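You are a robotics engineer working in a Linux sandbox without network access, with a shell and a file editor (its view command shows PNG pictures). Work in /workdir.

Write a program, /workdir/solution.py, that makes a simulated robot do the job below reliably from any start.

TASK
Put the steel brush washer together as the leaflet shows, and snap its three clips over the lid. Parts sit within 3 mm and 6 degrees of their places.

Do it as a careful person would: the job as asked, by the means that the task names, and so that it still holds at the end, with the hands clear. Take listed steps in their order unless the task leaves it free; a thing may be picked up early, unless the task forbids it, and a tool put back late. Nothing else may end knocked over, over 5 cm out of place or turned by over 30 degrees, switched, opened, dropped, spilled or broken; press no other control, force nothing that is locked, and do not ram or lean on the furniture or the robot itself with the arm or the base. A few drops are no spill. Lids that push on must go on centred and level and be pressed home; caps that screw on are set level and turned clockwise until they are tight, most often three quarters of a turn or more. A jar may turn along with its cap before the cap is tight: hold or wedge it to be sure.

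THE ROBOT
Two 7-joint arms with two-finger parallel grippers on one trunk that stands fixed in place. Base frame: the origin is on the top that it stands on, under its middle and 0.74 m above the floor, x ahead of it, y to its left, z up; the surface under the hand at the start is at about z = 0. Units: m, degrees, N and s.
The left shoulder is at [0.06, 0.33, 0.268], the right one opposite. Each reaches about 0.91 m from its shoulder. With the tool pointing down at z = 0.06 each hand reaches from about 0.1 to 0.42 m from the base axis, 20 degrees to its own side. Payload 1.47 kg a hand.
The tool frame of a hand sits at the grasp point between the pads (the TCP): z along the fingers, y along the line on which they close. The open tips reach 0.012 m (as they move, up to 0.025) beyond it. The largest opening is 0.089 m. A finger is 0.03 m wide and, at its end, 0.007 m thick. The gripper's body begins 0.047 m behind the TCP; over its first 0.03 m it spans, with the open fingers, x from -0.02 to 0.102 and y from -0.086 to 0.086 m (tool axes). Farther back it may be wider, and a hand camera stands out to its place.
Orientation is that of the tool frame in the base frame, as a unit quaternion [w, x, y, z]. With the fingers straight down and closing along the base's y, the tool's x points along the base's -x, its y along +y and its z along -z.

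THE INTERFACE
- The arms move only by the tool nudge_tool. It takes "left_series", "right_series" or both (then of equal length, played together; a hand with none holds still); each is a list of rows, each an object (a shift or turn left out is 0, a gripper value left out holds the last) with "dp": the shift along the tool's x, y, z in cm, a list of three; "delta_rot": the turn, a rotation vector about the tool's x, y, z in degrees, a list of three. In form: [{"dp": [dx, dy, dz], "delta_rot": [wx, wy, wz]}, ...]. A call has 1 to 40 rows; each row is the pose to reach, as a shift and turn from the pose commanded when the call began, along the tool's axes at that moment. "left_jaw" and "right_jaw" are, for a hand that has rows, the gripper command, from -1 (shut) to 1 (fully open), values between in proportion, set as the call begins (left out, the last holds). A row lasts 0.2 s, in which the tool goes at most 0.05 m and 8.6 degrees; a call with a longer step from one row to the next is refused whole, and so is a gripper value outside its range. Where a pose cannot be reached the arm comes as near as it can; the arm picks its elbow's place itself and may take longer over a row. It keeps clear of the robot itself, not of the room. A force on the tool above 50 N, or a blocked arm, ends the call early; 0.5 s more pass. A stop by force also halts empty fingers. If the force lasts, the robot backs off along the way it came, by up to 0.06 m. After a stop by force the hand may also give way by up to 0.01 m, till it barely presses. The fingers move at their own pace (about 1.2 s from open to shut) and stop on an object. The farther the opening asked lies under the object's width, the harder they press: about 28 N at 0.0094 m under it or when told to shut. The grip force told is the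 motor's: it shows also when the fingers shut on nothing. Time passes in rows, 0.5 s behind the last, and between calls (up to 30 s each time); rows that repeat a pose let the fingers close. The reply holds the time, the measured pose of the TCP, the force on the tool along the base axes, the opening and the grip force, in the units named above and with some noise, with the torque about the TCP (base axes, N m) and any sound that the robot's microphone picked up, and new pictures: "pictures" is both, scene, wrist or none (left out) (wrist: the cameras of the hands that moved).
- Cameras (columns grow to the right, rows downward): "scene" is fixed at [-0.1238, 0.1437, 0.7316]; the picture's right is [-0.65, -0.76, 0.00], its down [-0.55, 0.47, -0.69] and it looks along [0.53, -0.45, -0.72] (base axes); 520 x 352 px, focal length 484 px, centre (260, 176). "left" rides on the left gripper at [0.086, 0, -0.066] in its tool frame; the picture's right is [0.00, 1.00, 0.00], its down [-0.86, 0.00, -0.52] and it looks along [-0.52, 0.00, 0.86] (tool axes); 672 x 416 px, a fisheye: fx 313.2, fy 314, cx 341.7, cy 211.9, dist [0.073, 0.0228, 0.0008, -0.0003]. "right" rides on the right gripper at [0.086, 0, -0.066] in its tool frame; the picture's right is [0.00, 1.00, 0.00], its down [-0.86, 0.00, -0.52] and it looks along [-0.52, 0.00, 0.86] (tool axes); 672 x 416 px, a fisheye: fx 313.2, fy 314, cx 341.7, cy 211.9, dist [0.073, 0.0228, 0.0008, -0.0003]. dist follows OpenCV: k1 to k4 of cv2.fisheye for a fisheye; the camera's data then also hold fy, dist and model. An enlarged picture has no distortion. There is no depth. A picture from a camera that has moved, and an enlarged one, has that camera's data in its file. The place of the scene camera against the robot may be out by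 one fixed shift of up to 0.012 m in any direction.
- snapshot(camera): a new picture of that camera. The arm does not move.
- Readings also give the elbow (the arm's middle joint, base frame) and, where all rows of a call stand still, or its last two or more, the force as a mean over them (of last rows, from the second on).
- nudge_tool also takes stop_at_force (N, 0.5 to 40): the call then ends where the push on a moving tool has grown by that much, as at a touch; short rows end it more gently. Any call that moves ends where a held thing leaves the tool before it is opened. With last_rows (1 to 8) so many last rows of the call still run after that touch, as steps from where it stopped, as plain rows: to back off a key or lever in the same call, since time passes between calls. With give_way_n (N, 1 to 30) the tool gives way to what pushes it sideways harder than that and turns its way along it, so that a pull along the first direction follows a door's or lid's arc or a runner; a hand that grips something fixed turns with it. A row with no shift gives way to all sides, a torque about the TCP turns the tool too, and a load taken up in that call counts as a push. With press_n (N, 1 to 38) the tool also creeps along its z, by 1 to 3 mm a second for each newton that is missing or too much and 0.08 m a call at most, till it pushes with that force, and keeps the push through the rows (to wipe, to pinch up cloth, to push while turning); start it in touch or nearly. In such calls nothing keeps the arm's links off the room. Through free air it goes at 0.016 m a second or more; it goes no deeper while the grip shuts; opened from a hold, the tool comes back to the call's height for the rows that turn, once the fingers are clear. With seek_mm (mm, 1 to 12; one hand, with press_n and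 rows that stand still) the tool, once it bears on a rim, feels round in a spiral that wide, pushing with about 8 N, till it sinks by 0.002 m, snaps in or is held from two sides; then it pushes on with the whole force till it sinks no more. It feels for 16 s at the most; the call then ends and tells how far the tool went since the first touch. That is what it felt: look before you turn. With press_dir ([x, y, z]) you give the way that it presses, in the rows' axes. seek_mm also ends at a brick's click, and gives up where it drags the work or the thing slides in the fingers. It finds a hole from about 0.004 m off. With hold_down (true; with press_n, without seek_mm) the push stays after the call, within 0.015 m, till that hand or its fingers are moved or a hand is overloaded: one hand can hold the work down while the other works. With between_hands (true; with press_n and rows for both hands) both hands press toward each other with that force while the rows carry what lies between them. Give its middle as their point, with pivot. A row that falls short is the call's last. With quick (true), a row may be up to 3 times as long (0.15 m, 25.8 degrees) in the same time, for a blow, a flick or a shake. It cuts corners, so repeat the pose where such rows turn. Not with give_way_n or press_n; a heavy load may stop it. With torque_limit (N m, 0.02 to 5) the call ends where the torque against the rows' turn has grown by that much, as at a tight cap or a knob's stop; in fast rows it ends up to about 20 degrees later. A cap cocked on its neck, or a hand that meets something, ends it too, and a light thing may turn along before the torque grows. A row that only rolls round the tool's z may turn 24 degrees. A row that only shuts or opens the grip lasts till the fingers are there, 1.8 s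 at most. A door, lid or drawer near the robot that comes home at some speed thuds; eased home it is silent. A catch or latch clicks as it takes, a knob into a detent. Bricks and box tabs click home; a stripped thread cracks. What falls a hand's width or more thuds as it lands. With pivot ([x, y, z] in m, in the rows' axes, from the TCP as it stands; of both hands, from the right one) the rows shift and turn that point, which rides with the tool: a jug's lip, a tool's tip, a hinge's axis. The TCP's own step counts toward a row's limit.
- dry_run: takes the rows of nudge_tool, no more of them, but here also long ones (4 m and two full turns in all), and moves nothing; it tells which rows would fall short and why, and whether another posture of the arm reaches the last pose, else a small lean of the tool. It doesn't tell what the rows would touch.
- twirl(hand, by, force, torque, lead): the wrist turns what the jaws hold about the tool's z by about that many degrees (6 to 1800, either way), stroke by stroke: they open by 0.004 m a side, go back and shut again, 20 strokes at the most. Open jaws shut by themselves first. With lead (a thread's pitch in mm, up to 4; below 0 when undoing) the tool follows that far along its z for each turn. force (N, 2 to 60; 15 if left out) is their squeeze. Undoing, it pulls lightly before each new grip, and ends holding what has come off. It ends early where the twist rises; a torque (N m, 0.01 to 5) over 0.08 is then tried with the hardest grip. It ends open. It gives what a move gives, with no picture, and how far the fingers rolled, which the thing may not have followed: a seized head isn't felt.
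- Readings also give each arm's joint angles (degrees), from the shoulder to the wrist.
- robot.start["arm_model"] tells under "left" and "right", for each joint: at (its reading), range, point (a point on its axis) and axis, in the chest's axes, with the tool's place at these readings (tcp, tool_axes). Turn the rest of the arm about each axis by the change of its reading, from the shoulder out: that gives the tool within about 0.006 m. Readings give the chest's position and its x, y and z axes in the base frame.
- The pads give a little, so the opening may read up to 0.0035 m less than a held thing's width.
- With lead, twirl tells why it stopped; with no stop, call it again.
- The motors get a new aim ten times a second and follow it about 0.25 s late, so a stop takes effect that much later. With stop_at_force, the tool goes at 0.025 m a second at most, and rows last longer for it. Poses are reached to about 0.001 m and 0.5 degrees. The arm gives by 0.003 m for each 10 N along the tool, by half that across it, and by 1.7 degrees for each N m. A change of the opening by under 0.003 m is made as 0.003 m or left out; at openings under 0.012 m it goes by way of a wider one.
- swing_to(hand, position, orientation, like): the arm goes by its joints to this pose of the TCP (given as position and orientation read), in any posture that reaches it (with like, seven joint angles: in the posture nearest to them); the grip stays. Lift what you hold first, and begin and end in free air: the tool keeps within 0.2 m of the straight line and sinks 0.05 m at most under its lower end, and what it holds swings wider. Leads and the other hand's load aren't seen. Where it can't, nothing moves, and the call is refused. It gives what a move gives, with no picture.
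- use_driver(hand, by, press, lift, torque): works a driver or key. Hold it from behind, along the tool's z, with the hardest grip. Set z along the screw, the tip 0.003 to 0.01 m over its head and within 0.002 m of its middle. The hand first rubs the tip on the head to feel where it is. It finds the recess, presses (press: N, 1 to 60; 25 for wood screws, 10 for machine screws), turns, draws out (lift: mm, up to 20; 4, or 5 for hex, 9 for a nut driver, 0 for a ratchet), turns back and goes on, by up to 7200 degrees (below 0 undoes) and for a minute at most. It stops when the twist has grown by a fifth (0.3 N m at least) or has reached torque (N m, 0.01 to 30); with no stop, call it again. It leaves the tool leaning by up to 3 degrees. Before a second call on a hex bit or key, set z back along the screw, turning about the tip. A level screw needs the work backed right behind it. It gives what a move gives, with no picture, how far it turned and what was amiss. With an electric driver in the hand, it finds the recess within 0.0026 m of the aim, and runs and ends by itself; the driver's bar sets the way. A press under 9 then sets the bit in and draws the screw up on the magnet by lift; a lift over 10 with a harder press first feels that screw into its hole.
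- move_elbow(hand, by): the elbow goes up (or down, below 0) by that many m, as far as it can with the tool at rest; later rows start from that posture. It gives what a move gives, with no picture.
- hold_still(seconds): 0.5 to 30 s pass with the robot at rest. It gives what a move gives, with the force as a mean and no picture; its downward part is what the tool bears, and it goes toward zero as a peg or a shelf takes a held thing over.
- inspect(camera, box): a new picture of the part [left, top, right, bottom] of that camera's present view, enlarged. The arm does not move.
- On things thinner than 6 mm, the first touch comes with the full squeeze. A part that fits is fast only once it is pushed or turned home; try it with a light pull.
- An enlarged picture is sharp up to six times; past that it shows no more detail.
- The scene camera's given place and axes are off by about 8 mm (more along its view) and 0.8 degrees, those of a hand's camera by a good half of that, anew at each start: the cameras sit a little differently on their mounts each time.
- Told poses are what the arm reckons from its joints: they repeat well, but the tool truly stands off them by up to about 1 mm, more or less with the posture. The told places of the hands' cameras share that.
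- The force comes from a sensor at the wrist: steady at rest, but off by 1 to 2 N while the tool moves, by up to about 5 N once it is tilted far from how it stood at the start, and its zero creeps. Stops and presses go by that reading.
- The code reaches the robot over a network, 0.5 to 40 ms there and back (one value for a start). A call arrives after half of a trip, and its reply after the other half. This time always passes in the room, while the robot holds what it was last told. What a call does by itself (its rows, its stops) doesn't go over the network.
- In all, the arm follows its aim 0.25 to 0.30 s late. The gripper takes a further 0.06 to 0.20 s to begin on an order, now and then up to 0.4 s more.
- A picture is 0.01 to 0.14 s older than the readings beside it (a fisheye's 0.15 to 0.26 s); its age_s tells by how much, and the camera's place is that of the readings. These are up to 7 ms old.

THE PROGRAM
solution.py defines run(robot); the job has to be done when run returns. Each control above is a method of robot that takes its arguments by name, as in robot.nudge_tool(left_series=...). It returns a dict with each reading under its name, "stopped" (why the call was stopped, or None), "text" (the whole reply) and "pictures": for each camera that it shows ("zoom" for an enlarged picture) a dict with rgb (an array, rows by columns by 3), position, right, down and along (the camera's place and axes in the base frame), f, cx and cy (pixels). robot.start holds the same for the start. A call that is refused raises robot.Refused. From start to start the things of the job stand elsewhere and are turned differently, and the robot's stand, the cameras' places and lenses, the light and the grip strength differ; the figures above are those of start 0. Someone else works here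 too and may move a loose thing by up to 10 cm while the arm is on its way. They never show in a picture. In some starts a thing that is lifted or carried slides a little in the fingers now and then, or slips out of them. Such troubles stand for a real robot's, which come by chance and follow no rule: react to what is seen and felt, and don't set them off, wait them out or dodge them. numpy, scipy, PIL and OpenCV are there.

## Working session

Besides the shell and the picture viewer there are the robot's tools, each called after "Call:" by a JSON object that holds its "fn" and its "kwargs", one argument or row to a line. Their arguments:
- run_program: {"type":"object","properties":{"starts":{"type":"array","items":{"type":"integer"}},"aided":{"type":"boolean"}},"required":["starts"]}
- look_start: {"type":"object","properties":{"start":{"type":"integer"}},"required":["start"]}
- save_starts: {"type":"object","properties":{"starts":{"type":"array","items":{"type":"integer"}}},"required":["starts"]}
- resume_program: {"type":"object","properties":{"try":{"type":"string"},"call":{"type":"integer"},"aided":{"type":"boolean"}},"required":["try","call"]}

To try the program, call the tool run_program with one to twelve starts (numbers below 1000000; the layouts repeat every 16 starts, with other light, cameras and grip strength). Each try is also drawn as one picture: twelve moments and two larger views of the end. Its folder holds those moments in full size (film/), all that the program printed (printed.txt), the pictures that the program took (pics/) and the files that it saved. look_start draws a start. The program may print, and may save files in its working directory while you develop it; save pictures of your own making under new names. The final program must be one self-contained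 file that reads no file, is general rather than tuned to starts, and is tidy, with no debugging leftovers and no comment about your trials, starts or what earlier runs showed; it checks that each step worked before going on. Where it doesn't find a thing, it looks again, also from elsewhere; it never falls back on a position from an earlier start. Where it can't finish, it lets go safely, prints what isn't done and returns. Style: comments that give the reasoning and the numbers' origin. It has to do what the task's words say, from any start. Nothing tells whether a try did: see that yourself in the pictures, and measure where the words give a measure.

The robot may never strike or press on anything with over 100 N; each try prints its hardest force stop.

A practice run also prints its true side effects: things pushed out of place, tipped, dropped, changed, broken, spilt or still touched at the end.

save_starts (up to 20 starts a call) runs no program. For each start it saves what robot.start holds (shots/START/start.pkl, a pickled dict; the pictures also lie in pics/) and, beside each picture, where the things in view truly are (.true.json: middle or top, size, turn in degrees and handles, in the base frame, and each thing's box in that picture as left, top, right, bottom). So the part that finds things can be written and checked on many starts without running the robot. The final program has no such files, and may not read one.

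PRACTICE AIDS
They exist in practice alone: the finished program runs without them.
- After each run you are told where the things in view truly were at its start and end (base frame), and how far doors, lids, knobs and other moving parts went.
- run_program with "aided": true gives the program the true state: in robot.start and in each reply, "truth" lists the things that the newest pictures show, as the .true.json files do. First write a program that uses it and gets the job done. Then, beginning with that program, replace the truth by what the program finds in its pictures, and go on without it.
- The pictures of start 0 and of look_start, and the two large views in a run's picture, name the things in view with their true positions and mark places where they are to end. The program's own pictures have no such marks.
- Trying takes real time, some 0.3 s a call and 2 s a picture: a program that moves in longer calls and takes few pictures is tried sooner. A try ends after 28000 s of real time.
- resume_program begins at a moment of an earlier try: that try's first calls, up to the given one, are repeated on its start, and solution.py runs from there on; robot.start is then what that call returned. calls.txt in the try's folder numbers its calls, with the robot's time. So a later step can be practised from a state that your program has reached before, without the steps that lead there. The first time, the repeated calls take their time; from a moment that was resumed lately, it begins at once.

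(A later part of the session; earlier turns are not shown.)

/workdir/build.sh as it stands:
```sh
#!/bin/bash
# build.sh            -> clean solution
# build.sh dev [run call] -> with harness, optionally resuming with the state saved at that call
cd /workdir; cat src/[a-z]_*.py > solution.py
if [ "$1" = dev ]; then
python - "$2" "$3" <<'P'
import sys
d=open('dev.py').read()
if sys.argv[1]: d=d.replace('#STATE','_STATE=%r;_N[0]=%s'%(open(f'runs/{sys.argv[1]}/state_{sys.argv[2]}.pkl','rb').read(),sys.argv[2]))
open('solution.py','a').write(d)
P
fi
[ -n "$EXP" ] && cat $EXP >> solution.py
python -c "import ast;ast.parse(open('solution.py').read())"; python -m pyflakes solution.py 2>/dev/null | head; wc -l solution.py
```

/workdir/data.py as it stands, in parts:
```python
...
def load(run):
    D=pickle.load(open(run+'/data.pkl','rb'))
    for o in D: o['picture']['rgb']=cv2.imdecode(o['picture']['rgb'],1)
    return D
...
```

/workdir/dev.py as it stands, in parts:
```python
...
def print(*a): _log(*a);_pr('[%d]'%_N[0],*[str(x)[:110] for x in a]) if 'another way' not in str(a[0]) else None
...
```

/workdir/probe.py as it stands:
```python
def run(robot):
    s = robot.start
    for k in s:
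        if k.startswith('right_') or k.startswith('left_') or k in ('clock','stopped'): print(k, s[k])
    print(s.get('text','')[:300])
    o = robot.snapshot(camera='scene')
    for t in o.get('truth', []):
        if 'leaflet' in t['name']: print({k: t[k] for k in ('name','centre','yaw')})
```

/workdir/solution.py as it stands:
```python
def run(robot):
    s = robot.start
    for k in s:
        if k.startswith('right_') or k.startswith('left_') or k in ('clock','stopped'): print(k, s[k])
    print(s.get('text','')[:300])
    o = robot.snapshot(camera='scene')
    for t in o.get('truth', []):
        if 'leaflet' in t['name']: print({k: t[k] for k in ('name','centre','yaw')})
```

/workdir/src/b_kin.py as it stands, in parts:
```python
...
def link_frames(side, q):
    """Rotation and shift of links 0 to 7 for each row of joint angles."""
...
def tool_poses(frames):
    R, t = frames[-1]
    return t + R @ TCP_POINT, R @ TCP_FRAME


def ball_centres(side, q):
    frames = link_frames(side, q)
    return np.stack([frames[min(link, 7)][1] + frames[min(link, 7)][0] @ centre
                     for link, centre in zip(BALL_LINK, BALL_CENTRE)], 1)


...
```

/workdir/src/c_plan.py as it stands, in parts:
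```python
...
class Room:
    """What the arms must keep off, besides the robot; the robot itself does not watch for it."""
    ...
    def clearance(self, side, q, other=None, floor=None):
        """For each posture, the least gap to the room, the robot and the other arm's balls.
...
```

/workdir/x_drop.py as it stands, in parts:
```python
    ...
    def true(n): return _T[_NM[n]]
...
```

```bash
cd /workdir && export OMP_NUM_THREADS=1 OPENBLAS_NUM_THREADS=1; ./build.sh >/dev/null; cp solution.py sol_mod.py; python - <<'E'
from sol_mod import *
np.set_printoptions(precision=3,suppress=True,linewidth=200)
a=np.array([128.0, 24.6, -98.4, 131.5, -55.3, 1.8, 81.5]); b=np.array([113.5, 35.4, -105.9, 127.9, -24.8, 35.7, 95.9])
q=np.linspace(a,b,11)
p,R=tool_poses(link_frames('right',q))
yaw=np.radians(5); n=np.array([np.cos(yaw),np.sin(yaw)]); foot=np.array([.553,-.275])-.0965*n
card=np.array([foot[0]+np.tan(yaw)*foot[1],-np.tan(yaw)])
room=Room(-.55,card)
print(card)
for i in range(11):
    c=ball_centres('right',q[[i]])[0]
    x,y,z=c.T
    to=(card[0]+card[1]*y-x)*np.cos(CARD_LEAN)+z*np.sin(CARD_LEAN)
    g=np.maximum(to,z-CARD_HEIGHT)-BALL_RADIUS
    k=g.argmin()
    print(p[i],'card gap %.0f link %d'%(g[k]*1e3,BALL_LINK[k]),c[k],'clear %.0f'%(room.clearance('right',q[[i]],None,.1)[0]*1e3))
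E
cat src/f_job.py
```

```text
[ 0.432 -0.087]
[ 0.532 -0.     0.269] card gap 51 link 9 [ 0.54  -0.007  0.265] clear 51
[ 0.551 -0.03   0.275] card gap 42 link 9 [ 0.557 -0.022  0.271] clear 42
[ 0.566 -0.061  0.282] card gap 34 link 9 [ 0.573 -0.054  0.277] clear 34
[ 0.579 -0.093  0.288] card gap 30 link 9 [ 0.587 -0.086  0.284] clear 30
[ 0.588 -0.125  0.293] card gap 28 link 9 [ 0.596 -0.119  0.289] clear 28
[ 0.593 -0.157  0.299] card gap 28 link 9 [ 0.603 -0.152  0.295] clear 28
[ 0.596 -0.188  0.303] card gap 30 link 9 [ 0.606 -0.184  0.3  ] clear 27
[ 0.596 -0.218  0.308] card gap 35 link 9 [ 0.606 -0.216  0.304] clear 27
[ 0.593 -0.248  0.311] card gap 42 link 9 [ 0.604 -0.246  0.308] clear 29
[ 0.588 -0.275  0.314] card gap 50 link 9 [ 0.598 -0.275  0.311] clear 34
[ 0.58  -0.301  0.316] card gap 59 link 9 [ 0.591 -0.302  0.313] clear 42


# ------------------------------------------------------------------ the ways to do each step

RIM = 0.067             # the top of the pot, and of the ring in it
CARRY = 0.083           # a carried part's foot passes over everything on the table
LOOK = 0.15             # the TCP's height for a look, which takes in the pot with its open clips
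# The share of its outline that a thing must show. From above, other round things give up to 0.58.
# From the side, steel on grey and black on black show less, but then only bare table could be mistaken for it.
SEEN, GLIMPSED = 0.62, 0.42
MOST_LEAN = 60          # beyond this the hand's body would meet the table
SETTLES = 20            # a tilt well short of that at which any part topples, which is about 50 for the basket
PLAY = 0.012            # how much wider than a toppled part the jaws open
TOUCH = 4               # twice the force sensor's error in motion
REACH = tip_reach(0.02)  # of the fingertips, at the openings that the job needs


@dataclass
class Part:
    shape: Shape
    seat: float         # the height of its foot in the pot
    tips: float         # the height of the fingertips over its foot
    loose: float        # the opening that lets it go
    tight: float        # the opening asked for to hold it
    lean: float         # how far the hand may lean
    waists: tuple       # the heights at which it can be taken across its whole width
    edge: float         # the thickness of its edge, if it is flat


# The basket and the ring fill the pot's bore, so the fingers spread inside them. The scrubber's knob
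# ends inside the basket, which fingers opened by more than 5 mm, or reaching deeper, would take along.
PARTS = [Part(BASKET, seat=0.0055, tips=0.034, loose=0.008, tight=0.030, lean=12, waists=(0.025, 0.038), edge=0),
         Part(SCRUBBER, seat=0.010, tips=0.037, loose=0.018, tight=0.003, lean=12, waists=(0.002,), edge=0.004),
         Part(RING, seat=0.060, tips=0.0015, loose=0.012, tight=0.034, lean=0, waists=(0.0035,), edge=0.007),
         Part(LID, seat=0.060, tips=0.015, loose=0.034, tight=0.003, lean=12, waists=(0.008,), edge=0.0093)]


def washer(parts):
    """The pot with these parts in it. They lie a little off its middle, so only the lid's rims are used."""
    bands = [POT.bands] + [part.shape.bands + np.array([0, 0, 1, 1]) * part.seat for part in parts]
    rims = [part.shape.rims + [0, part.seat, 0] for part in parts if part.shape is LID]
    return Shape('pot', np.vstack(bands), rims[0] if rims else POT.rims, POT.under, POT.warmth, POT.proof)


def look_pose(point, R, cramped=False):
    """Where there is room, stand back, so that the camera is nearly over the point."""
    return np.r_[point[:2] - (0 if cramped else 0.045) * R[:2, 0], LOOK + max(point[2] - 0.02, 0)], R


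def look_routes(point):
    return [Route([look_pose(point, attitude(heading, lean), lean > 0)], abs(lean) / 20)
            for heading in range(0, 360, 20) for lean in (0, 15, -15)]


def survey_routes(camera):
    """Lean back so that the camera looks straight down, with the fingers out at the picture's far side."""
    frames = [(attitude(heading, -20), abs(heading - 180) / 90) for heading in range(0, 360, 30)]
    return [Route([(camera - R @ CAMERA_PLACE, R)], cost) for R, cost in frames]


def circling_routes(point, least=0.0):
    """Three views, turned and at different heights, tell the camera's errors from a thing's place and tilt."""
    stops = ((0, 0.16, 0.04, 0.0), (70, 0.2, 0.03, 0.03), (140, 0.14, 0.05, -0.02))   # turn, height, back, aside
    return [Route([(np.r_[point[:2], max(height, least)] + about('z', heading + turn) @ [-back, aside, 0],
                    attitude(heading + turn, lean)) for turn, height, back, aside in stops], abs(lean) / 20)
            for heading in range(0, 360, 20) for lean in (0, 12, -12)]


def grasp_pose(part, pose, R, over=0.0):
    return pose[0] + pose[1][:, 2] * (part.tips + over) - R[:, 2] * REACH, R


def lowest(shape, pose):
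    return pose[0][2] - shape.depth(pose[1])


def raised(pose, by):
    return pose[0] + UP * by, pose[1]


def seating_poses(part, pot, R):
    held = grasp_pose(part, (pot, LEVEL), R)
    return [raised(held, CARRY), raised(held, part.seat), raised(held, CARRY), look_pose(pot, R)]


def carry_routes(room, side, part, pose, pot):
    """Look, take, lift, carry on an arc round the arm's own column, seat, and look again."""
    base = SHOULDER[side] * [1, 1, 0]
    start, end = (pose[0] - base) * [1, 1, 0], pot - base
    routes = []
    for heading, lean, extra in itertools.product(range(0, 360, 20), {0, part.lean, -part.lean}, (0, -60, 60)):
        swept = bearing(end) - bearing(start)
        frames = [attitude(heading + (swept + extra) * s, lean) for s in (0, 0.3, 0.65, 1)]
        over, grasp = (grasp_pose(part, pose, uprighting(pose[1]).T @ frames[0], by) for by in (0.03, 0))
        lifted, seating = raised(grasp, CARRY - lowest(part.shape, pose)), seating_poses(part, pot, frames[3])
        # Closer to the column than 0.22 m, the arm would have to fold more than it can.
        via = [(base + UP * lifted[0][2] + slant(bearing(start) + swept * s)
                * max(0.22, np.linalg.norm(start) * (1 - s) + np.linalg.norm(end) * s), R)
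               for s, R in zip((0.3, 0.65), frames[1:3])]
        cramped = max(1 - room.finger_gap(grasp, 0.034) / 0.01, 0)
        routes.append(Route([look_pose(pose[0], frames[0], lean > 0), over, grasp, lifted, *via, *seating],
                            abs(lean) / 20 + abs(extra) / 200 + 3 * cramped))
    return routes


def rescue_routes(room, part, pose):
    """Take a toppled part: across its width with the tips 6 mm past its axis, or by the faces of its edge."""
    shape, (foot, frame) = part.shape, pose
    radius, grasps = shape.bands[:, 1].max(), []
    for around in range(0, 360, 15):
        for waist, lean in itertools.product(part.waists, range(0, 181, 15)):
            back = slant(around, lean)
            grasps.append((UP * waist - 0.006 * back, slant(around + 90), back, 2 * radius))
        for way in (1, -1) if part.edge else ():
            grasps.append((UP * part.edge / 2 + (radius - 0.014) * slant(around), way * UP, slant(around), part.edge))
    routes = []
    for tips, y, back, width in grasps:
        R = frame @ np.column_stack([np.cross(back, y), y, -back])
        grasp = foot + frame @ tips - R[:, 2] * tip_reach(width), R
        over, lean = (grasp[0] - R[:, 2] * 0.05, R), 180 - tilt(R)
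        if lean > MOST_LEAN:
            continue
        gap = min(*(room.finger_gap(stop, width + PLAY) for stop in (over, grasp)), grasp[0][2] - sag(R, width))
        # To stand the part up, the hand must lean as it now does against the part's axis.
        # It can lean 25 degrees less with its camera underneath, and 15 less on its side.
        later = np.degrees(np.arccos(back[2])) + 25 * max(-R[:, 0] @ frame[:, 2], 0) + 15 * abs(y[2])
        cost = max(later - MOST_LEAN - SETTLES, 0) / 20 + (lean + later) / 120 + 2 * max(1 - gap / 0.006, 0)
        if gap > 1 * MM:
            routes.append(Route([raised(over, 0.08), over, grasp, raised(grasp, 0.13)], cost, (width,)))
    return routes


def landing_routes(shape, grip, width, spots):
    """Lean the hand so that the part in it comes as near upright as it can, set it down and draw the fingers out."""
    axis = unit(rotvec(uprighting(attitude(0) @ grip[1])) + 1e-9)
    routes = []
    for lean, heading, spot in itertools.product(range(0, MOST_LEAN + 1, 10), range(0, 360, 20), spots):
        R = about('z', heading) @ turned(axis * np.radians(lean)) @ attitude(0)
        held = compose((np.zeros(3), R), grip)
        down = np.r_[(spot - held[0])[:2], max(-lowest(shape, held), sag(R, width))], R
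        back = down[0] - R[:, 2] * 0.04, R
        # If it cannot come so near upright that it is sure to settle, it may need a second turn.
        cost = max(tilt(held[1]) - SETTLES, 0) / 20 + lean / 120
        routes.append(Route([raised(down, 0.13), down, back, raised(back, 0.09)], cost))
    return routes


def clip_grasp(pot, heading, angle, spin, lean):
    """The pads on both sides of the clip's end, reaching 8 mm past it.

    They are set outward, and more so as the clip nears the pot, to keep off its rim and lugs.
    """
    corner = on_clip(pot, heading, np.array(angle), *CORNER)
    outward = 0.010 - 0.006 * angle / CLIP_OPEN
    point = corner + outward * slant(heading, lean + 90) + (REACH - 0.008) * slant(heading, lean)
    return point, attitude(heading, lean, spin)


def turn_about_hinge(pose, pot, heading, angle):
    """A pose that rides along as the clip is turned toward shut by the angle."""
    hinge = pot + HINGE_RADIUS * slant(heading) + HINGE_HEIGHT * UP
    turn = turned(-np.radians(angle) * slant(heading + 90))
    return hinge + turn @ (pose[0] - hinge), turn @ pose[1]


def clip_routes(pot, heading, angle):
    """Look, take the clip, and turn it for as long as the hand can lean with it."""
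    # The last turn aims 3 degrees into the catch, where the clip slides between the pads.
    left = angle - 4
    routes = []
    for spin, middle, most in itertools.product((0, 180), (0, -8, 8, -16, 16, -25), (40, 24)):
        sweep = left / np.ceil(left / most)
        grasp = clip_grasp(pot, heading, angle, spin, middle + sweep / 2)
        end = turn_about_hinge(grasp, pot, heading, sweep)
        look = look_pose(pot, attitude(heading, middle, spin))
        routes.append(Route([look, raised(grasp, 0.045), grasp, turn_about_hinge(grasp, pot, heading, sweep / 2),
                             end, raised(end, 0.04), look], abs(middle) / 25 + (40 - most) / 30, (spin, middle, sweep)))
    return routes


# Where the tips of the shut fingers bear (radius, height). The pusher's tips reach 5 mm under the tab
# of a clip at its catch, so that the tab lodges under the bar on the finger's back and cannot ride up.
PUSHER, BACKER = (0.0487, 0.0687), (0.0332, 0.0625)
STAND_OFF = 0.012


def paddle_pose(pot, heading, spot, stand_off, spin, lean, sideways):
    """The back of the shut fingers turned to the pot, leaning so that the two hands clear each other."""
    R = attitude(heading, lean, spin, sideways)
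    tip = pot + (spot[0] + stand_off) * slant(heading) + spot[1] * UP + 0.007 * slant(heading, lean + 90)
    return tip - R[:, 2] * tip_reach(0), R


def paddle_routes(pot, heading, spot):
    """Swing to a place well back from the other hand, come in over the pot, go down beside it and push."""
    routes = []
    for *choice, back in itertools.product((90, -90), (15, 8, 25), (0, -10, 10), (0.02, 0.07, 0.12)):
        far, ready, pushed = (paddle_pose(pot, heading, spot, off, *choice) for off in (back, STAND_OFF, -0.006))
        routes.append(Route([raised(far, 0.09), raised(ready, 0.05), ready, pushed],
                            abs(choice[1] - 15) / 30 + abs(choice[2]) / 15, tuple(choice)))
    return routes


# ------------------------------------------------------------------ the job

OTHER = {'left': 'right', 'right': 'left'}
# Pairs of camera places from which the right hand sees all the table in reach.
SURVEYS = np.array([[(0.29, -0.39, 0.39), (0.29, -0.15, 0.39)],
                    [(0.34, -0.33, 0.42), (0.33, -0.06, 0.42)],
                    [(0.33, -0.40, 0.33), (0.26, -0.08, 0.35)]])
NEARLY_SHUT, CATCH, SHUT = 14, 7, 3     # a clip's angles; it meets its catch at 7 degrees
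MOST_PUSH = 44                          # a catch takes up to 35 N, and the robot stops at 50 N


class Job:
    def __init__(self, robot):
        self.robot = robot
        self.arms = {side: Arm(robot, side) for side in SIDES}
        # Until they are seen, wall and card are taken to be as near as they can be to the arm and the work.
        self.room = Room(-0.49, np.array([0.45, 0.0]))
        self.place = {}             # where each thing was last seen, by name
        self.inside = []            # the parts that are in the pot
        self.clips = np.arange(3) * 120.0, np.full(3, float(CLIP_OPEN))
        self.pressed = np.zeros(3, bool)    # the clips that have clicked, or borne the full push
        self.chart = None           # the edges on the table at the last survey
        self.first_chart = None     # and at the first
        self.vacated = []           # the places from which parts were taken
        self.begun = {}             # the first posture of the plan that each arm is following
        self.rng = np.random.default_rng(0)

    @property
    def pot(self):
        return self.place['pot'][0] * [1, 1, 0]

    # -------------------------------------------------------------- getting about

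    def furnish(self):
        """Tell the planner what stands on the table, besides the part that is next."""
        shapes = [washer(self.inside)] + [part.shape for part in PARTS[len(self.inside) + 1:]]
        self.room.things = [(*self.place[shape.name][0][:2], radius, top) for shape in shapes
                            if shape.name in self.place for _, radius, _, top in shape.bands]
        if 'pot' in self.place and len(self.inside) < len(PARTS):
            # Until their turn comes, the open clips are in the way too.
            self.room.things += [(*(self.pot + radius * slant(heading))[:2], 0.011, 0.046)
                                 for heading in self.clips[0] for radius in (0.045, 0.06)]

    def go(self, arm, posture):
        other = self.arms[OTHER[arm.side]].balls()
        floor = TRAVEL_FLOOR + (0.04 if arm.load else 0)       # a held part hangs below the fingers
        for _ in range(3):
            if np.abs(arm.q - posture).max() < 8 or all(
                    arm.swing(q) for q in swing_path(self.room, arm.side, arm.q, posture, other, floor, self.rng)):
                return
        raise Stuck(f'the {arm.side} arm does not take the posture')

    def park(self, side):
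        if np.abs(self.arms[side].q - REST[side]).max() > 15:
            self.go(self.arms[side], REST[side])

    def begin(self, plan):
        """Bring the arm to the start of a plan, and tell if the robot can follow the rest."""
        arm, self.begun[plan.side] = self.arms[plan.side], plan.joints[0]
< truncated lines 275-511 >
...:
            return arm.move(plan.route.poses[1])
        raise Stuck('the pot has been moved out of this arm\'s way')

    def seat(self, arm, part):
        """Lower the part into the pot; the closest fit, the ring's, leaves 0.7 mm all round."""
        nudge = np.zeros(3)
        for _ in range(5):
            for _ in range(3):
                self.look_over_pot(arm)
                pot = self.place['pot'][0]
                over = self.holding_at(arm, pot + nudge + UP * CARRY)
                near = np.linalg.norm(over[0] - arm.p) < 3 * MM and tilt(arm.R @ arm.grip[1]) < 2
                arm.move(over)
                if near:
                    break
            arm.move(raised(over, RIM + 0.004 - CARRY), pace=0.005, touch=TOUCH)
            arm.reach(raised(over, RIM + 0.003 - CARRY))
            # Slowly while it enters and lands, as the arm takes a quarter of a second to stop.
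            before = arm.moment
            stages = [(RIM - 0.014, 0.0015), (part.seat + 0.005, 0.004), (part.seat - 0.003, 0.0015)]
            for height, pace in stages if part.seat < 0.05 else stages[2:]:
                if arm.move(raised(over, height - CARRY), pace=pace, touch=TOUCH):
                    break
            if compose(arm.pose, arm.grip)[0][2] < pot[2] + part.seat + 2.5 * MM:
                return
            # It stands on an edge. The torque about its axis tells on which side: move away from that.
            lever = np.cross(UP, arm.moment - before) / max(arm.force[2], 1) + arm.p - pot
            nudge -= 0.5 * MM * unit(lever * [1, 1, 0])
            arm.move(over, pace=0.01)
        raise Stuck(f'the {part.shape.name} does not go in')

    def release(self, arm):
        arm.jaws(arm.loose)
        arm.load = None
        arm.shift(UP * 0.025, pace=0.008)

    def look_in_pot(self, arm):
        """Tell if the next part is in the pot."""
        part, before = PARTS[len(self.inside)], washer(self.inside)
        shape, view = part.shape, arm.view(self.pot + UP * 0.05, 0.06)
        for around in (before, washer(self.inside + [part])):
            try:
                self.look(arm, around, view)
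                break
            except Lost:
                if around is not before:
                    raise Lost(before) from None
        pot = self.place['pot']
        others, seated = [(before, pot)], raised(pot, part.seat)
        guesses = [seated] + [search(shape, seated, view, *leeway, others) for leeway in ((0, 0), (4 * MM, 6 * MM))]
        found = [fit(shape, guess, [view], [3 * MM, 3 * MM, 3 * MM, 3], others) for guess in guesses]
        # The pot's own circles pass for the part's at other heights, so those need to fit better.
        pose, share = found[np.argmax([found[0][1], found[1][1], found[2][1] - 0.1])]
        # A coloured part cannot be mistaken for the pot, and so needs to show less.
        if share < (GLIMPSED if shape.warmth else SEEN):
            return False
        self.place[shape.name] = pose
        self.tick_off(part)
        return True

    def tick_off(self, part):
        """A part is done with once it sits well within the 3 mm and 6 degrees that the task allows."""
        foot, frame = self.place[part.shape.name]
        off = foot - self.place['pot'][0] - UP * part.seat
        if abs(off[2]) < 2.5 * MM and np.linalg.norm(off[:2]) < 2.8 * MM and tilt(frame) < 4:
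            self.inside.append(part)
            del self.place[part.shape.name]

    def set_upright(self, part):
        shape, pose = part.shape, self.place[part.shape.name]
        arm, route = self.visit(rescue_routes(self.room, part, pose))
        (_, over, grasp, lifted), (width,) = route.poses, route.choice
        arm.loose = width + PLAY
        arm.jaws(arm.loose)
        arm.move(over)
        if arm.move(grasp, pace=0.005, touch=TOUCH) and np.linalg.norm(arm.p - grasp[0]) > 5 * MM:
            arm.move(over)
            raise Lost(shape, 'is not as it seemed, for the fingers met something')
        arm.jaws(max(width - 0.008, 0))
        if arm.opening < max(width - 0.006, 1 * MM):
            raise Lost(shape, 'is not between the fingers')
        arm.load, arm.grip = part, compose(inverse(arm.pose), pose)
        arm.move(lifted, pace=0.015)
        # The best spots are near, have no edges within 5 cm, and lie well inside what the survey shows.
        clutter = gaussian_filter(self.chart, 10) + gaussian_filter(self.chart, 20) + 0.5 * distance_to(pose[0])
        spots = peaks(self.open_table(shape) * (distance_to(self.pot) > 0.11) * (TABLE[..., 0] > 0.15) / clutter, 0)
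        _, down, back, away = self.visit(landing_routes(shape, arm.grip, width, spots), [arm.side])[1].poses
        arm.move(raised(down, 0.02), pace=0.015)
        arm.move(down, pace=0.003, touch=TOUCH)
        arm.jaws(arm.loose)
        arm.load = None
        arm.move(back, away, pace=0.008)
        arm.jaws(0.012)
        self.place[shape.name], evidence = self.examine(shape, compose(down, arm.grip)[0])
        if evidence < shape.proof:
            raise Lost(shape, 'has not stayed where it was set down')

    def put_in(self, part):
        if part.shape.name not in self.place:
            raise Lost(part.shape, 'has yet to be found')
        pose = self.place[part.shape.name]
        # A part that only leans, as on a tray's edge, is taken as usual by a hand that leans with it.
        if tilt(pose[1]) > 25:
            try:
                return self.set_upright(part)
            except Unreachable:
                if tilt(pose[1]) > MOST_LEAN:
                    raise
        arm, route = self.visit(lambda side: carry_routes(self.room, side, part, pose, self.pot))
        self.take(arm, part, route.poses[2][1])
        arm.move(*route.poses[4:7])
        self.seat(arm, part)
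        self.release(arm)
        arm.move(raised(arm.pose, 0.02), look_pose(self.pot, arm.R))
        if not self.look_in_pot(arm):
            raise Lost(part.shape)

    # -------------------------------------------------------------- the clips

    def lift_clip(self, k):
        """Turn the clip up by one stroke of the wrist."""
        arm, route = self.visit(clip_routes(self.pot, self.clips[0][k], self.clips[1][k]))
        planned = np.array(self.clips)[:, k]
        self.look_at_clips(arm)
        heading, angle = np.array(self.clips)[:, k]
        if np.abs(planned - [heading, angle]).max() > 10:
            return                              # the next step plans anew from this look
        spin, middle, sweep = route.choice
        grasp = clip_grasp(self.pot, heading, angle, spin, middle + sweep / 2)
        arm.loose = 0.03
        arm.jaws(arm.loose)
        arm.move(raised(grasp, 0.045))
        if arm.move(grasp, pace=0.005, touch=TOUCH):
            raise Stuck('the fingers met something over a clip')
        arm.reach(grasp)
        arm.jaws(0.012)
        if abs(arm.opening - CLIP_WIDTH) > 2.5 * MM:
            raise Stuck('the clip is not between the fingers')
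        start = arm.pose
        arm.move(*(turn_about_hinge(start, self.pot, heading, a) for a in np.linspace(0, sweep, 12)[1:]))
        # The pads give, so the clip lags by about a twentieth of the turn.
        self.clips[1][k] = max(angle - 0.95 * sweep, CATCH)
        arm.jaws(arm.loose)
        arm.move(raised(arm.pose, 0.04), look_pose(self.pot, route.poses[0][1]))
        self.look_at_clips(arm)

    def squeeze_plans(self, heading):
        """Pairs of plans for the hand at the clip and the hand across the pot, best first."""
        self.furnish()
        pairs = []
        for side in SIDES:
            pushing, backing = (plans(self.room, s, paddle_routes(self.pot, h, spot), self.arms[s].q)
                                for s, h, spot in ((side, heading, PUSHER), (OTHER[side], heading + 180, BACKER)))
            if not backing:
                continue
            backers = np.array([ball_centres(plan.side, plan.joints) for plan in backing[:200]])
            for plan in pushing[:100]:
                cost, balls = plan.cost + np.array([b.cost for b in backing[:200]]), ball_centres(side, plan.joints)
                # The arms must clear each other beside the pot, and by a wide berth where they swing to.
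                for k, berth in ((2, 0), (0, BERTH)):
                    apart = np.linalg.norm(backers[:, k, :, None] - balls[k], axis=-1)
                    gap = (apart - BALL_RADIUS[:, None] - BALL_RADIUS).min((1, 2)) - berth
                    cost += np.where(gap > 0, 3 * np.maximum(1 - gap / AMPLE, 0) ** 2, np.inf)
                pairs.append((cost.min(), plan, backing[cost.argmin()]))
        pairs = sorted((pair for pair in pairs if np.isfinite(pair[0])), key=lambda pair: pair[0])
        return [pair[1:] for pair in pairs]

    def surround(self, heading):
        """Bring the hands to both sides of the pot; gives the pusher's plan and the backer's."""
        for attempt in range(6):
            self.begun = {}
            for pair in self.squeeze_plans(heading)[:1]:
                # The arm that goes first must keep clear of the other one at rest.
                first, second = sorted(pair, reverse=attempt % 3 < 2, key=lambda plan: self.room.clearance(
                    plan.side, plan.joints[:1], resting(OTHER[plan.side]), TRAVEL_FLOOR))
                try:
                    self.park(second.side)
                    if self.begin(first) and self.begin(second):
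                        return pair
                except Stuck as trouble:
                    print(f'Trying another way: {trouble}')
            self.shun()
        raise Stuck('the hands cannot get to both sides of the pot')

    def snap_clip(self, k):
        heading, planned = self.clips[0][k], self.pot
        pair = self.surround(heading)
        arms = [self.arms[plan.side] for plan in pair]
        for arm, plan in zip(arms, pair):
            arm.loose = 0
            arm.jaws(0)
            arm.move(plan.route.poses[1])
        # Each hand goes by its own look, as the two arms' errors differ.
        ready = []
        for arm, plan, turn, spot in zip(arms, pair, (0, 180), (PUSHER, BACKER)):
            self.look(arm, washer(self.inside), least=GLIMPSED)
            if np.linalg.norm(self.pot - planned) > 5 * MM:
                raise Lost(washer(self.inside))
            ready.append(paddle_pose(self.pot, heading + turn, spot, STAND_OFF, *plan.route.choice))
        for arm, pose in zip(arms, ready):
            arm.move(raised(pose, 0.03))
            if arm.move(pose, pace=0.005, touch=TOUCH):
                raise Stuck('the fingers met something beside the pot')
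            arm.reach(pose)
        clicked, push = self.squeeze(arms, -slant(heading))
        self.pressed[k] |= clicked or push > MOST_PUSH
        if clicked:
            self.clips[1][k] = 0
        for arm, plan in zip(arms, pair):
            arm.move(raised(arm.pose, 0.05), plan.route.poses[0])

    def squeeze(self, arms, inward):
        """Move both hands in alike, so that the pot stays between them; tells if the catch clicked, and the push."""
        def both(step):
            rows = {f'{arm.side}_series': arm.series([(arm.p + way * inward * step * s, arm.R) for s in (0.5, 1, 1)])
                    for arm, way in zip(arms, (1, -1))}
            reply = self.robot.nudge_tool(**rows)
            for arm in arms:
                arm.read(reply)
            return reply

        # Once in touch, each arm yields by 0.7 mm a newton.
        gone = 0.0
        for step in [STAND_OFF] + [0.002] * 20:
            reply = both(step)
            gone += step
            push = max(abs(arm.force @ inward) for arm in arms)
            missed = gone > STAND_OFF + 0.01 and push < TOUCH
            if 'click' in reply['text'] or reply['stopped'] or push > MOST_PUSH or missed:
                break
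        both(-gone / 2)
        both(-gone / 2)
        return 'click' in reply['text'], push

    # -------------------------------------------------------------- the whole

    def let_go(self):
        """Set down what a hand holds where it came from, and take the hands up out of the work."""
        for arm in self.arms.values():
            if arm.load:
                held, home = compose(arm.pose, arm.grip), self.place[arm.load.shape.name]
                try:
                    arm.shift(UP * (CARRY - lowest(arm.load.shape, held)))
                    arm.shift((home[0] - held[0]) * [1, 1, 0])
                    arm.shift(-UP * CARRY, pace=0.003, touch=TOUCH)
                except Stuck as trouble:
                    print(f'While setting it down: {trouble}')
                self.release(arm)
            if arm.p[2] < LOOK - 0.005:
                arm.jaws(arm.loose)
                arm.shift(UP * (LOOK - arm.p[2]), pace=0.015)

    def next_step(self):
        """Do the next thing that is to be done; tells if there was any."""
        unset, angles = [side for side in SIDES if self.arms[side].mount is None], self.clips[1]
        if 'pot' not in self.place:
            self.locate(POT)
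        elif unset:
            self.calibrate(unset[0])
        elif self.first_chart is None:
            self.take_stock()
        elif len(self.inside) < len(PARTS):
            self.put_in(PARTS[len(self.inside)])
        elif angles.max() > NEARLY_SHUT:
            # Finish one clip before the next, which saves swinging round the pot.
            self.lift_clip(np.where(angles > NEARLY_SHUT, angles, np.inf).argmin())
        elif angles.max() > SHUT:
            self.snap_clip(angles.argmax())
            self.look_at_clips(self.visit(look_routes(self.pot))[0])
        else:
            return False
        return True

    def work(self):
        for arm in self.arms.values():
            arm.jaws(arm.loose)
        setbacks, unmet = 0, None
        # The job takes about 22 steps when all goes well.
        for _ in range(70):
            try:
                if unmet:
                    self.let_go()
                    if isinstance(unmet, Lost):
                        self.locate(unmet.shape)
                    unmet = None
                if not self.next_step():
                    return
            except (Stuck, self.robot.Refused) as trouble:
                print(f'Setback: {trouble}')
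                setbacks, unmet = setbacks + 1, trouble
                self.shun()
                if setbacks > 14:
                    return


def run(robot):
    job = Job(robot)
    try:
        job.work()
        job.let_go()
        for side in SIDES:
            job.park(side)
    except (Stuck, robot.Refused) as trouble:
        print(f'Stopped: {trouble}')
    left = [f'the {part.shape.name} is not in' for part in PARTS[len(job.inside):]]
    left += [f'a clip is open by {angle:.0f} degrees' for angle in job.clips[1] if angle > SHUT]
    print('Not done: ' + '; '.join(left) if left else 'Done: the washer is together and its three clips are shut.')
```

```bash
cd /workdir && ls shots | head -20; python - <<'E'
import json,glob
f=sorted(glob.glob('/workdir/shots/0/pics/*scene*.true.json'))
print(f)
for t in json.load(open(f[0])) if isinstance(json.load(open(f[0])),list) else json.load(open(f[0]))['things']:
    if 'leaflet' in t['name'] or 'chart' in t['name']: print(t)
E
sed -n 275,515p src/f_job.py; grep -n "def find_card\|def .*card\|def .*wall" src/*.py
```

```text
0
1
10
11
12
13
14
15
2
3
4
5
6
7
8
9
['/workdir/shots/0/pics/000_scene.true.json']
{'name': 'brush washer leaflet', 'centre': [0.553, -0.275, 0.133], 'size': [0.42, 0.193, 0.265], 'yaw': -85.0, 'tilt': 0, 'foot_top_z': [0.0, 0.265], 'box': [93, 0, 304, 222]}
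        self.begun, found = {}, []
        for side in sides:
            offered = routes(side) if callable(routes) else routes
            feasible = plans(self.room, side, offered, self.arms[side].q, resting(OTHER[side]))
            best = {id(plan.route): plan for plan in feasible[::-1]}
            found += sorted(best.values(), key=lambda plan: plan.cost)[:4]
        for plan in sorted(found, key=lambda plan: plan.cost):
            try:
                self.park(OTHER[plan.side])
                if self.begin(plan):
                    return self.arms[plan.side], plan.route
            except Stuck as trouble:
                print(f'Trying another way: {trouble}')
            self.shun()
        raise Unreachable('no arm can get there')

    # -------------------------------------------------------------- finding things

    def survey(self, cameras):
        views = [self.visit(survey_routes(camera), ['right'])[0].view() for camera in cameras]
        # An edge worth the name steps by 15 grey levels; the table's own grain gives 3 to 8.
        (_, wall, _), step = straight_edge(views[:1], grid([0.27], np.arange(-0.9, -0.42, 0.002), [-1, 0, 1]), 0.2)
        if step > 15:
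            self.room.wall = wall
        lines = grid(np.arange(0.42, 0.6, 0.002), np.arange(-0.5, -0.1, 0.05), np.arange(82, 99))
        (x, y, heading), step = straight_edge(views, lines, 0.2)
        if step > 15:
            slope = 1 / np.tan(np.radians(heading))
            self.room.card = np.array([x - slope * y, slope])
        self.chart = edge_chart(views)
        return views

    def open_table(self, shape):
        """The places where the thing can be: short of wall and card, clear of the arm's foot and of other things."""
        x, y, _ = np.moveaxis(TABLE, -1, 0)
        free = (y > self.room.wall) & (x < self.room.card[0] + self.room.card[1] * y - 0.01)
        for name, pose in self.place.items():
            free &= (name == shape.name) | (distance_to(pose[0]) > 0.045)
        return free & (distance_to(SHOULDER['right']) > 0.09)

    def leads(self, shape, views, tried):
        """Where to look closely: where something new lies, where parts were, on the pot, and at sightings."""
        free = self.open_table(shape)
        points = sightings(shape, views, free)
        if shape.name != 'pot':
            # A part's outline, spread over 3 cm, gives 0.1 or more, and the pictures' grain up to 0.03.
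            new = peaks(free * gaussian_filter(np.maximum(self.chart - self.first_chart, 0), 6), 0.05)
            points = new + self.vacated[-1:] + [self.pot] + points + self.vacated
        for point in points:
            if all(np.linalg.norm((point - earlier)[:2]) > 0.02 for earlier in tried):
                tried.append(point)
                yield point

    def examine(self, shape, point):
        """The pose of the thing near a point, and the length of outline that speaks for it."""
        if shape.name == 'pot':
            self.look_at_clips(self.visit(look_routes(point))[0], point)
            return self.place['pot'], np.inf
        # Within 9 cm of the pot's axis a part may lie on its rim or clips, elsewhere only on a tray.
        highest = 0.075 if np.linalg.norm((point - self.pot)[:2]) < 0.09 else 0.022
        # The fingertips must pass over the basket, even if that stands so high.
        arm, route = self.visit(circling_routes(point, highest + 0.095))
        views = []
        for pose in route.poses:
            arm.move(pose)
            views.append(arm.view(np.r_[point[:2], highest * 0.7], 0.085))
            views[-1].pass_over(washer(self.inside), self.place['pot'])
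        return recognise(shape, views, point, highest)

    def search_table(self, shape):
        """Survey the table, from elsewhere if need be, and make sure with close looks; tells if the thing was found."""
        tried = []
        for cameras in SURVEYS:
            pose, evidence = None, shape.proof
            for point in self.leads(shape, self.survey(cameras), tried):
                try:
                    pose, evidence = max((pose, evidence), self.examine(shape, point), key=lambda pair: pair[1])
                except Stuck as trouble:
                    print(f'Looking elsewhere: {trouble}')
                if evidence > 1.3 * shape.proof:
                    break
            if pose:
                self.place[shape.name] = pose
                return True
        return False

    def locate(self, shape):
        """Find a lost thing. The part that is next may have fallen into the pot, or onto it so that it hides it."""
        if shape.name == 'pot' and self.search_table(shape):
            return
        if self.first_chart is not None and len(self.inside) < len(PARTS):
            part = PARTS[len(self.inside)]
            try:
                if self.look_in_pot(self.visit(look_routes(self.pot))[0]):
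                    return
            except Lost:
                if shape.name != 'pot':
                    raise
            self.place.pop(part.shape.name, None)
            if self.search_table(part.shape):
                return self.tick_off(part)
        raise Stuck(f'the {shape.name} is nowhere to be seen')

    def look(self, arm, shape, view=None, others=(), least=SEEN, near=None):
        """Measure a thing on the table near a point, or else near its last place; gives the view."""
        guess = self.place[shape.name] if near is None else (near, LEVEL)
        # The pot stands level on the table. A part may lie on a tray, or lean on its edge.
        firm = shape.name == 'pot' and arm.mount is not None
        guess = (guess[0] * [1, 1, 0], LEVEL) if firm else guess
        view = view or arm.view(guess[0] + UP * shape.rims[0, 1] * 0.7, 0.09 if shape.name == 'pot' else 0.06)
        guess = search(shape, guess, view, 15 * MM, 2 * MM if firm else 14 * MM, others)
        pose, share = fit(shape, guess, [view], [10 * MM, 10 * MM, 1 * MM if firm else 10 * MM, 2], others)
        if share < least:
            raise Lost(shape)
        if firm:
            # What seems a tilt is the lid's or the camera's. It is the rim's place that matters.
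            pose = pose[0] + (pose[1][:, 2] - UP) * shape.rims[0, 1], LEVEL
        self.place[shape.name] = pose
        return view

    def look_at_clips(self, arm, near=None):
        shape = washer(self.inside)
        view = self.look(arm, shape, near=near)
        axis, (headings, angles) = read_clips(view, shape, self.place['pot'][0], self.clips)
        # A picture alone is too weak a proof that a clip is over its catch.
        self.clips = headings, np.where(self.pressed, angles, np.maximum(angles, CATCH))
        self.place['pot'] = axis, LEVEL

    def calibrate(self, side):
        arm, route = self.visit(circling_routes(self.pot), [side])
        views = []
        for pose in route.poses:
            arm.move(pose)
            views.append(self.look(arm, POT))
        mount, pot, left = fit_mount(views, self.pot)
        # The arm's own errors leave up to 0.3 mm; more means that the pot was moved meanwhile.
        if left > 0.6 * MM:
            raise Stuck('the views of the pot do not agree')
        arm.mount, self.place['pot'] = mount, (pot, LEVEL)
        self.clips = read_clips(views[0], POT, pot, self.clips)[1]

    def take_stock(self):
        views = self.survey(SURVEYS[0])
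        # Later on, an edge may seem to lie 5 mm off.
        self.first_chart = maximum_filter(self.chart, 5)
        # The plainest things first, so that they are not taken for the grey basket.
        for shape in (RING, SCRUBBER, LID, BASKET):
            for point in sightings(shape, views, self.open_table(shape))[:1]:
                self.place[shape.name] = point, LEVEL

    # -------------------------------------------------------------- the parts

    def look_in_hand(self, arm, view):
        """Measure how the part sits in the fingers, where it may have slid or swung."""
        shape, held = arm.load.shape, compose(arm.pose, arm.grip)
        found = []
        for swing, slide in [(0, 9 * MM), (0, 1.5 * MM)] + [(angle, 9 * MM) for angle in (7, -7, 14, -14, 24, -24)]:
            turn, pinch = turned(np.radians(swing) * arm.R[:, 1]), arm.p + arm.R[:, 2] * REACH
            guess = search(shape, (pinch + turn @ (held[0] - pinch), turn @ held[1]), view, slide, slide)
            pose, share = fit(shape, guess, [view], [5 * MM, 5 * MM, 5 * MM, 2])
            # Part of a circle fits at many tilts, so a swing needs clearly better evidence than none.
            found.append((share - 0.15 * (swing != 0), share, pose))
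            if found[-1][0] > SEEN and swing == 0:
                break
        _, share, pose = max(found, key=lambda entry: entry[0])
        if share < GLIMPSED:
            raise Lost(shape)
        arm.grip = compose(inverse(arm.pose), pose)
        return pose

    def take(self, arm, part, R):
        shape = part.shape
        # Fingers that close on a knob come down with 6 mm or more to spare on each side.
        arm.loose = 0.034 if part.tight < part.loose else part.loose
        arm.jaws(arm.loose)
        others = [(washer(self.inside), self.place['pot'])]
        views = [self.look(arm, shape, others=others)]
        first = self.place[shape.name]
        # A second look from just over it shows that it is still there, and fixes its height.
        over = shape.bands[:, 3].max() - part.tips + 0.012
        arm.move(grasp_pose(part, first, R, over))
        views.append(self.look(arm, shape, others=others, least=GLIMPSED))
        if np.linalg.norm(self.place[shape.name][0] - first[0]) > 5 * MM:
            raise Stuck(f'the {shape.name} has moved')
        pose = self.place[shape.name] = fit(shape, first, views, [5 * MM, 5 * MM, 5 * MM, 2], others)[0]
        grasp = grasp_pose(part, pose, R)
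        arm.reach(grasp_pose(part, pose, R, over - 0.007))
        if arm.move(grasp, pace=0.003, touch=TOUCH):
            if arm.p[2] > grasp[0][2] + 2.5 * MM:
                raise Lost(shape, 'is not as it seemed, for the fingers met something')
            arm.shift(UP * 1 * MM)
        arm.jaws(part.tight)
        arm.loose = part.loose
        arm.load, arm.grip = part, compose(inverse(arm.pose), pose)
        self.vacated.append(pose[0])
        arm.shift(UP * (CARRY - lowest(shape, pose)), pace=0.015)
        self.look_in_hand(arm, arm.view(compose(arm.pose, arm.grip)[0] + UP * shape.rims[0, 1] * 0.7, 0.055))

    def holding_at(self, arm, foot):
        """The tool's pose that holds the part upright with its foot at this point."""
        return compose((foot, uprighting(arm.R @ arm.grip[1]) @ arm.R @ arm.grip[1]), inverse(arm.grip))

    def look_over_pot(self, arm):
        """Measure part and pot in one picture, so that the camera's and the arm's errors cancel."""
        shape = washer(self.inside)
        for _ in range(3):
            view = arm.view(self.pot + UP * (RIM + CARRY + arm.load.shape.rims[0, 1] - 0.03) / 2, 0.075)
            held = [(arm.load.shape, self.look_in_hand(arm, view))]
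            try:
                return self.look(arm, shape, view, held, GLIMPSED)
            except Lost:
                # Someone has moved it: look about from higher up, and follow it if the arm can.
                arm.shift(UP * 0.08)
                leads = sightings(shape, [arm.view()], self.open_table(shape) & (distance_to(self.pot) < 0.13))
                if not leads:
                    raise
                self.place['pot'] = leads[0], LEVEL
                self.follow_pot(arm)
        raise Lost(shape)

    def follow_pot(self, arm):
        self.furnish()
        routes = [Route([arm.pose, *seating_poses(arm.load, self.pot, about('z', turn) @ arm.R)], abs(turn) / 200)
                  for turn in range(-120, 121, 20)]
        for plan in plans(self.room, arm.side, routes, arm.q, self.arms[OTHER[arm.side]].balls(), stay=True)[:1]:
            return arm.move(plan.route.poses[1])
        raise Stuck('the pot has been moved out of this arm\'s way')

    def seat(self, arm, part):
        """Lower the part into the pot; the closest fit, the ring's, leaves 0.7 mm all round."""
        nudge = np.zeros(3)
        for _ in range(5):
            for _ in range(3):
                self.look_over_pot(arm)
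                pot = self.place['pot'][0]
                over = self.holding_at(arm, pot + nudge + UP * CARRY)
                near = np.linalg.norm(over[0] - arm.p) < 3 * MM and tilt(arm.R @ arm.grip[1]) < 2
                arm.move(over)
                if near:
                    break
            arm.move(raised(over, RIM + 0.004 - CARRY), pace=0.005, touch=TOUCH)
```

```bash
cd /workdir && python - <<'E'
import json, numpy as np, cv2
from PIL import Image, ImageDraw
def proj(j,P):
    v=np.array(P)-j['position']; c=np.stack([v@j['right'],v@j['down'],v@j['along']],-1)
    if 'dist' in j:
        K=np.array([[j.get('fx',j.get('f')),0,j['cx']],[0,j['fy'],j['cy']],[0,0,1]])
        return cv2.fisheye.projectPoints(c[None].astype(float),np.zeros(3),np.zeros(3),K,np.array(j['dist']))[0][0]
    return np.array([j['cx'],j['cy']])+j['f']*c[:,:2]/c[:,2:]
outs=[]
for n in('000_scene','000_left','000_right'):
    j=json.load(open(f'runs/037_start112/pics/{n}.json')); im=Image.open(f'runs/037_start112/pics/{n}.png').convert('RGB'); S=2
    im=im.resize((im.width*S,im.height*S),Image.LANCZOS); d=ImageDraw.Draw(im)
    a=np.radians(5); nn=np.array([np.cos(a),np.sin(a),0]); t=np.array([-nn[1],nn[0],0]); c=np.array([.553,-.275,0]); b=c-.0965*nn
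    for depth,col in((.193,'red'),(.15,'cyan'),(.10,'lime')):
        C=[b-.21*t,b+.21*t,b+.21*t+depth*nn+[0,0,.265],b-.21*t+depth*nn+[0,0,.265],b-.21*t]
        P=np.concatenate([np.linspace(C[i],C[i+1],30) for i in range(4)])
        d.line([tuple(x*S) for x in proj(j,P)],fill=col,width=1)
    outs.append(im)
o=Image.new('RGB',(outs[0].width+outs[1].width,outs[1].height*2)); o.paste(outs[0],(0,0)); o.paste(outs[1],(outs[0].width,0)); o.paste(outs[2],(outs[0].width,outs[1].height)); o.save('tmp_leaf.png')
E
```

```text
(no output)
```

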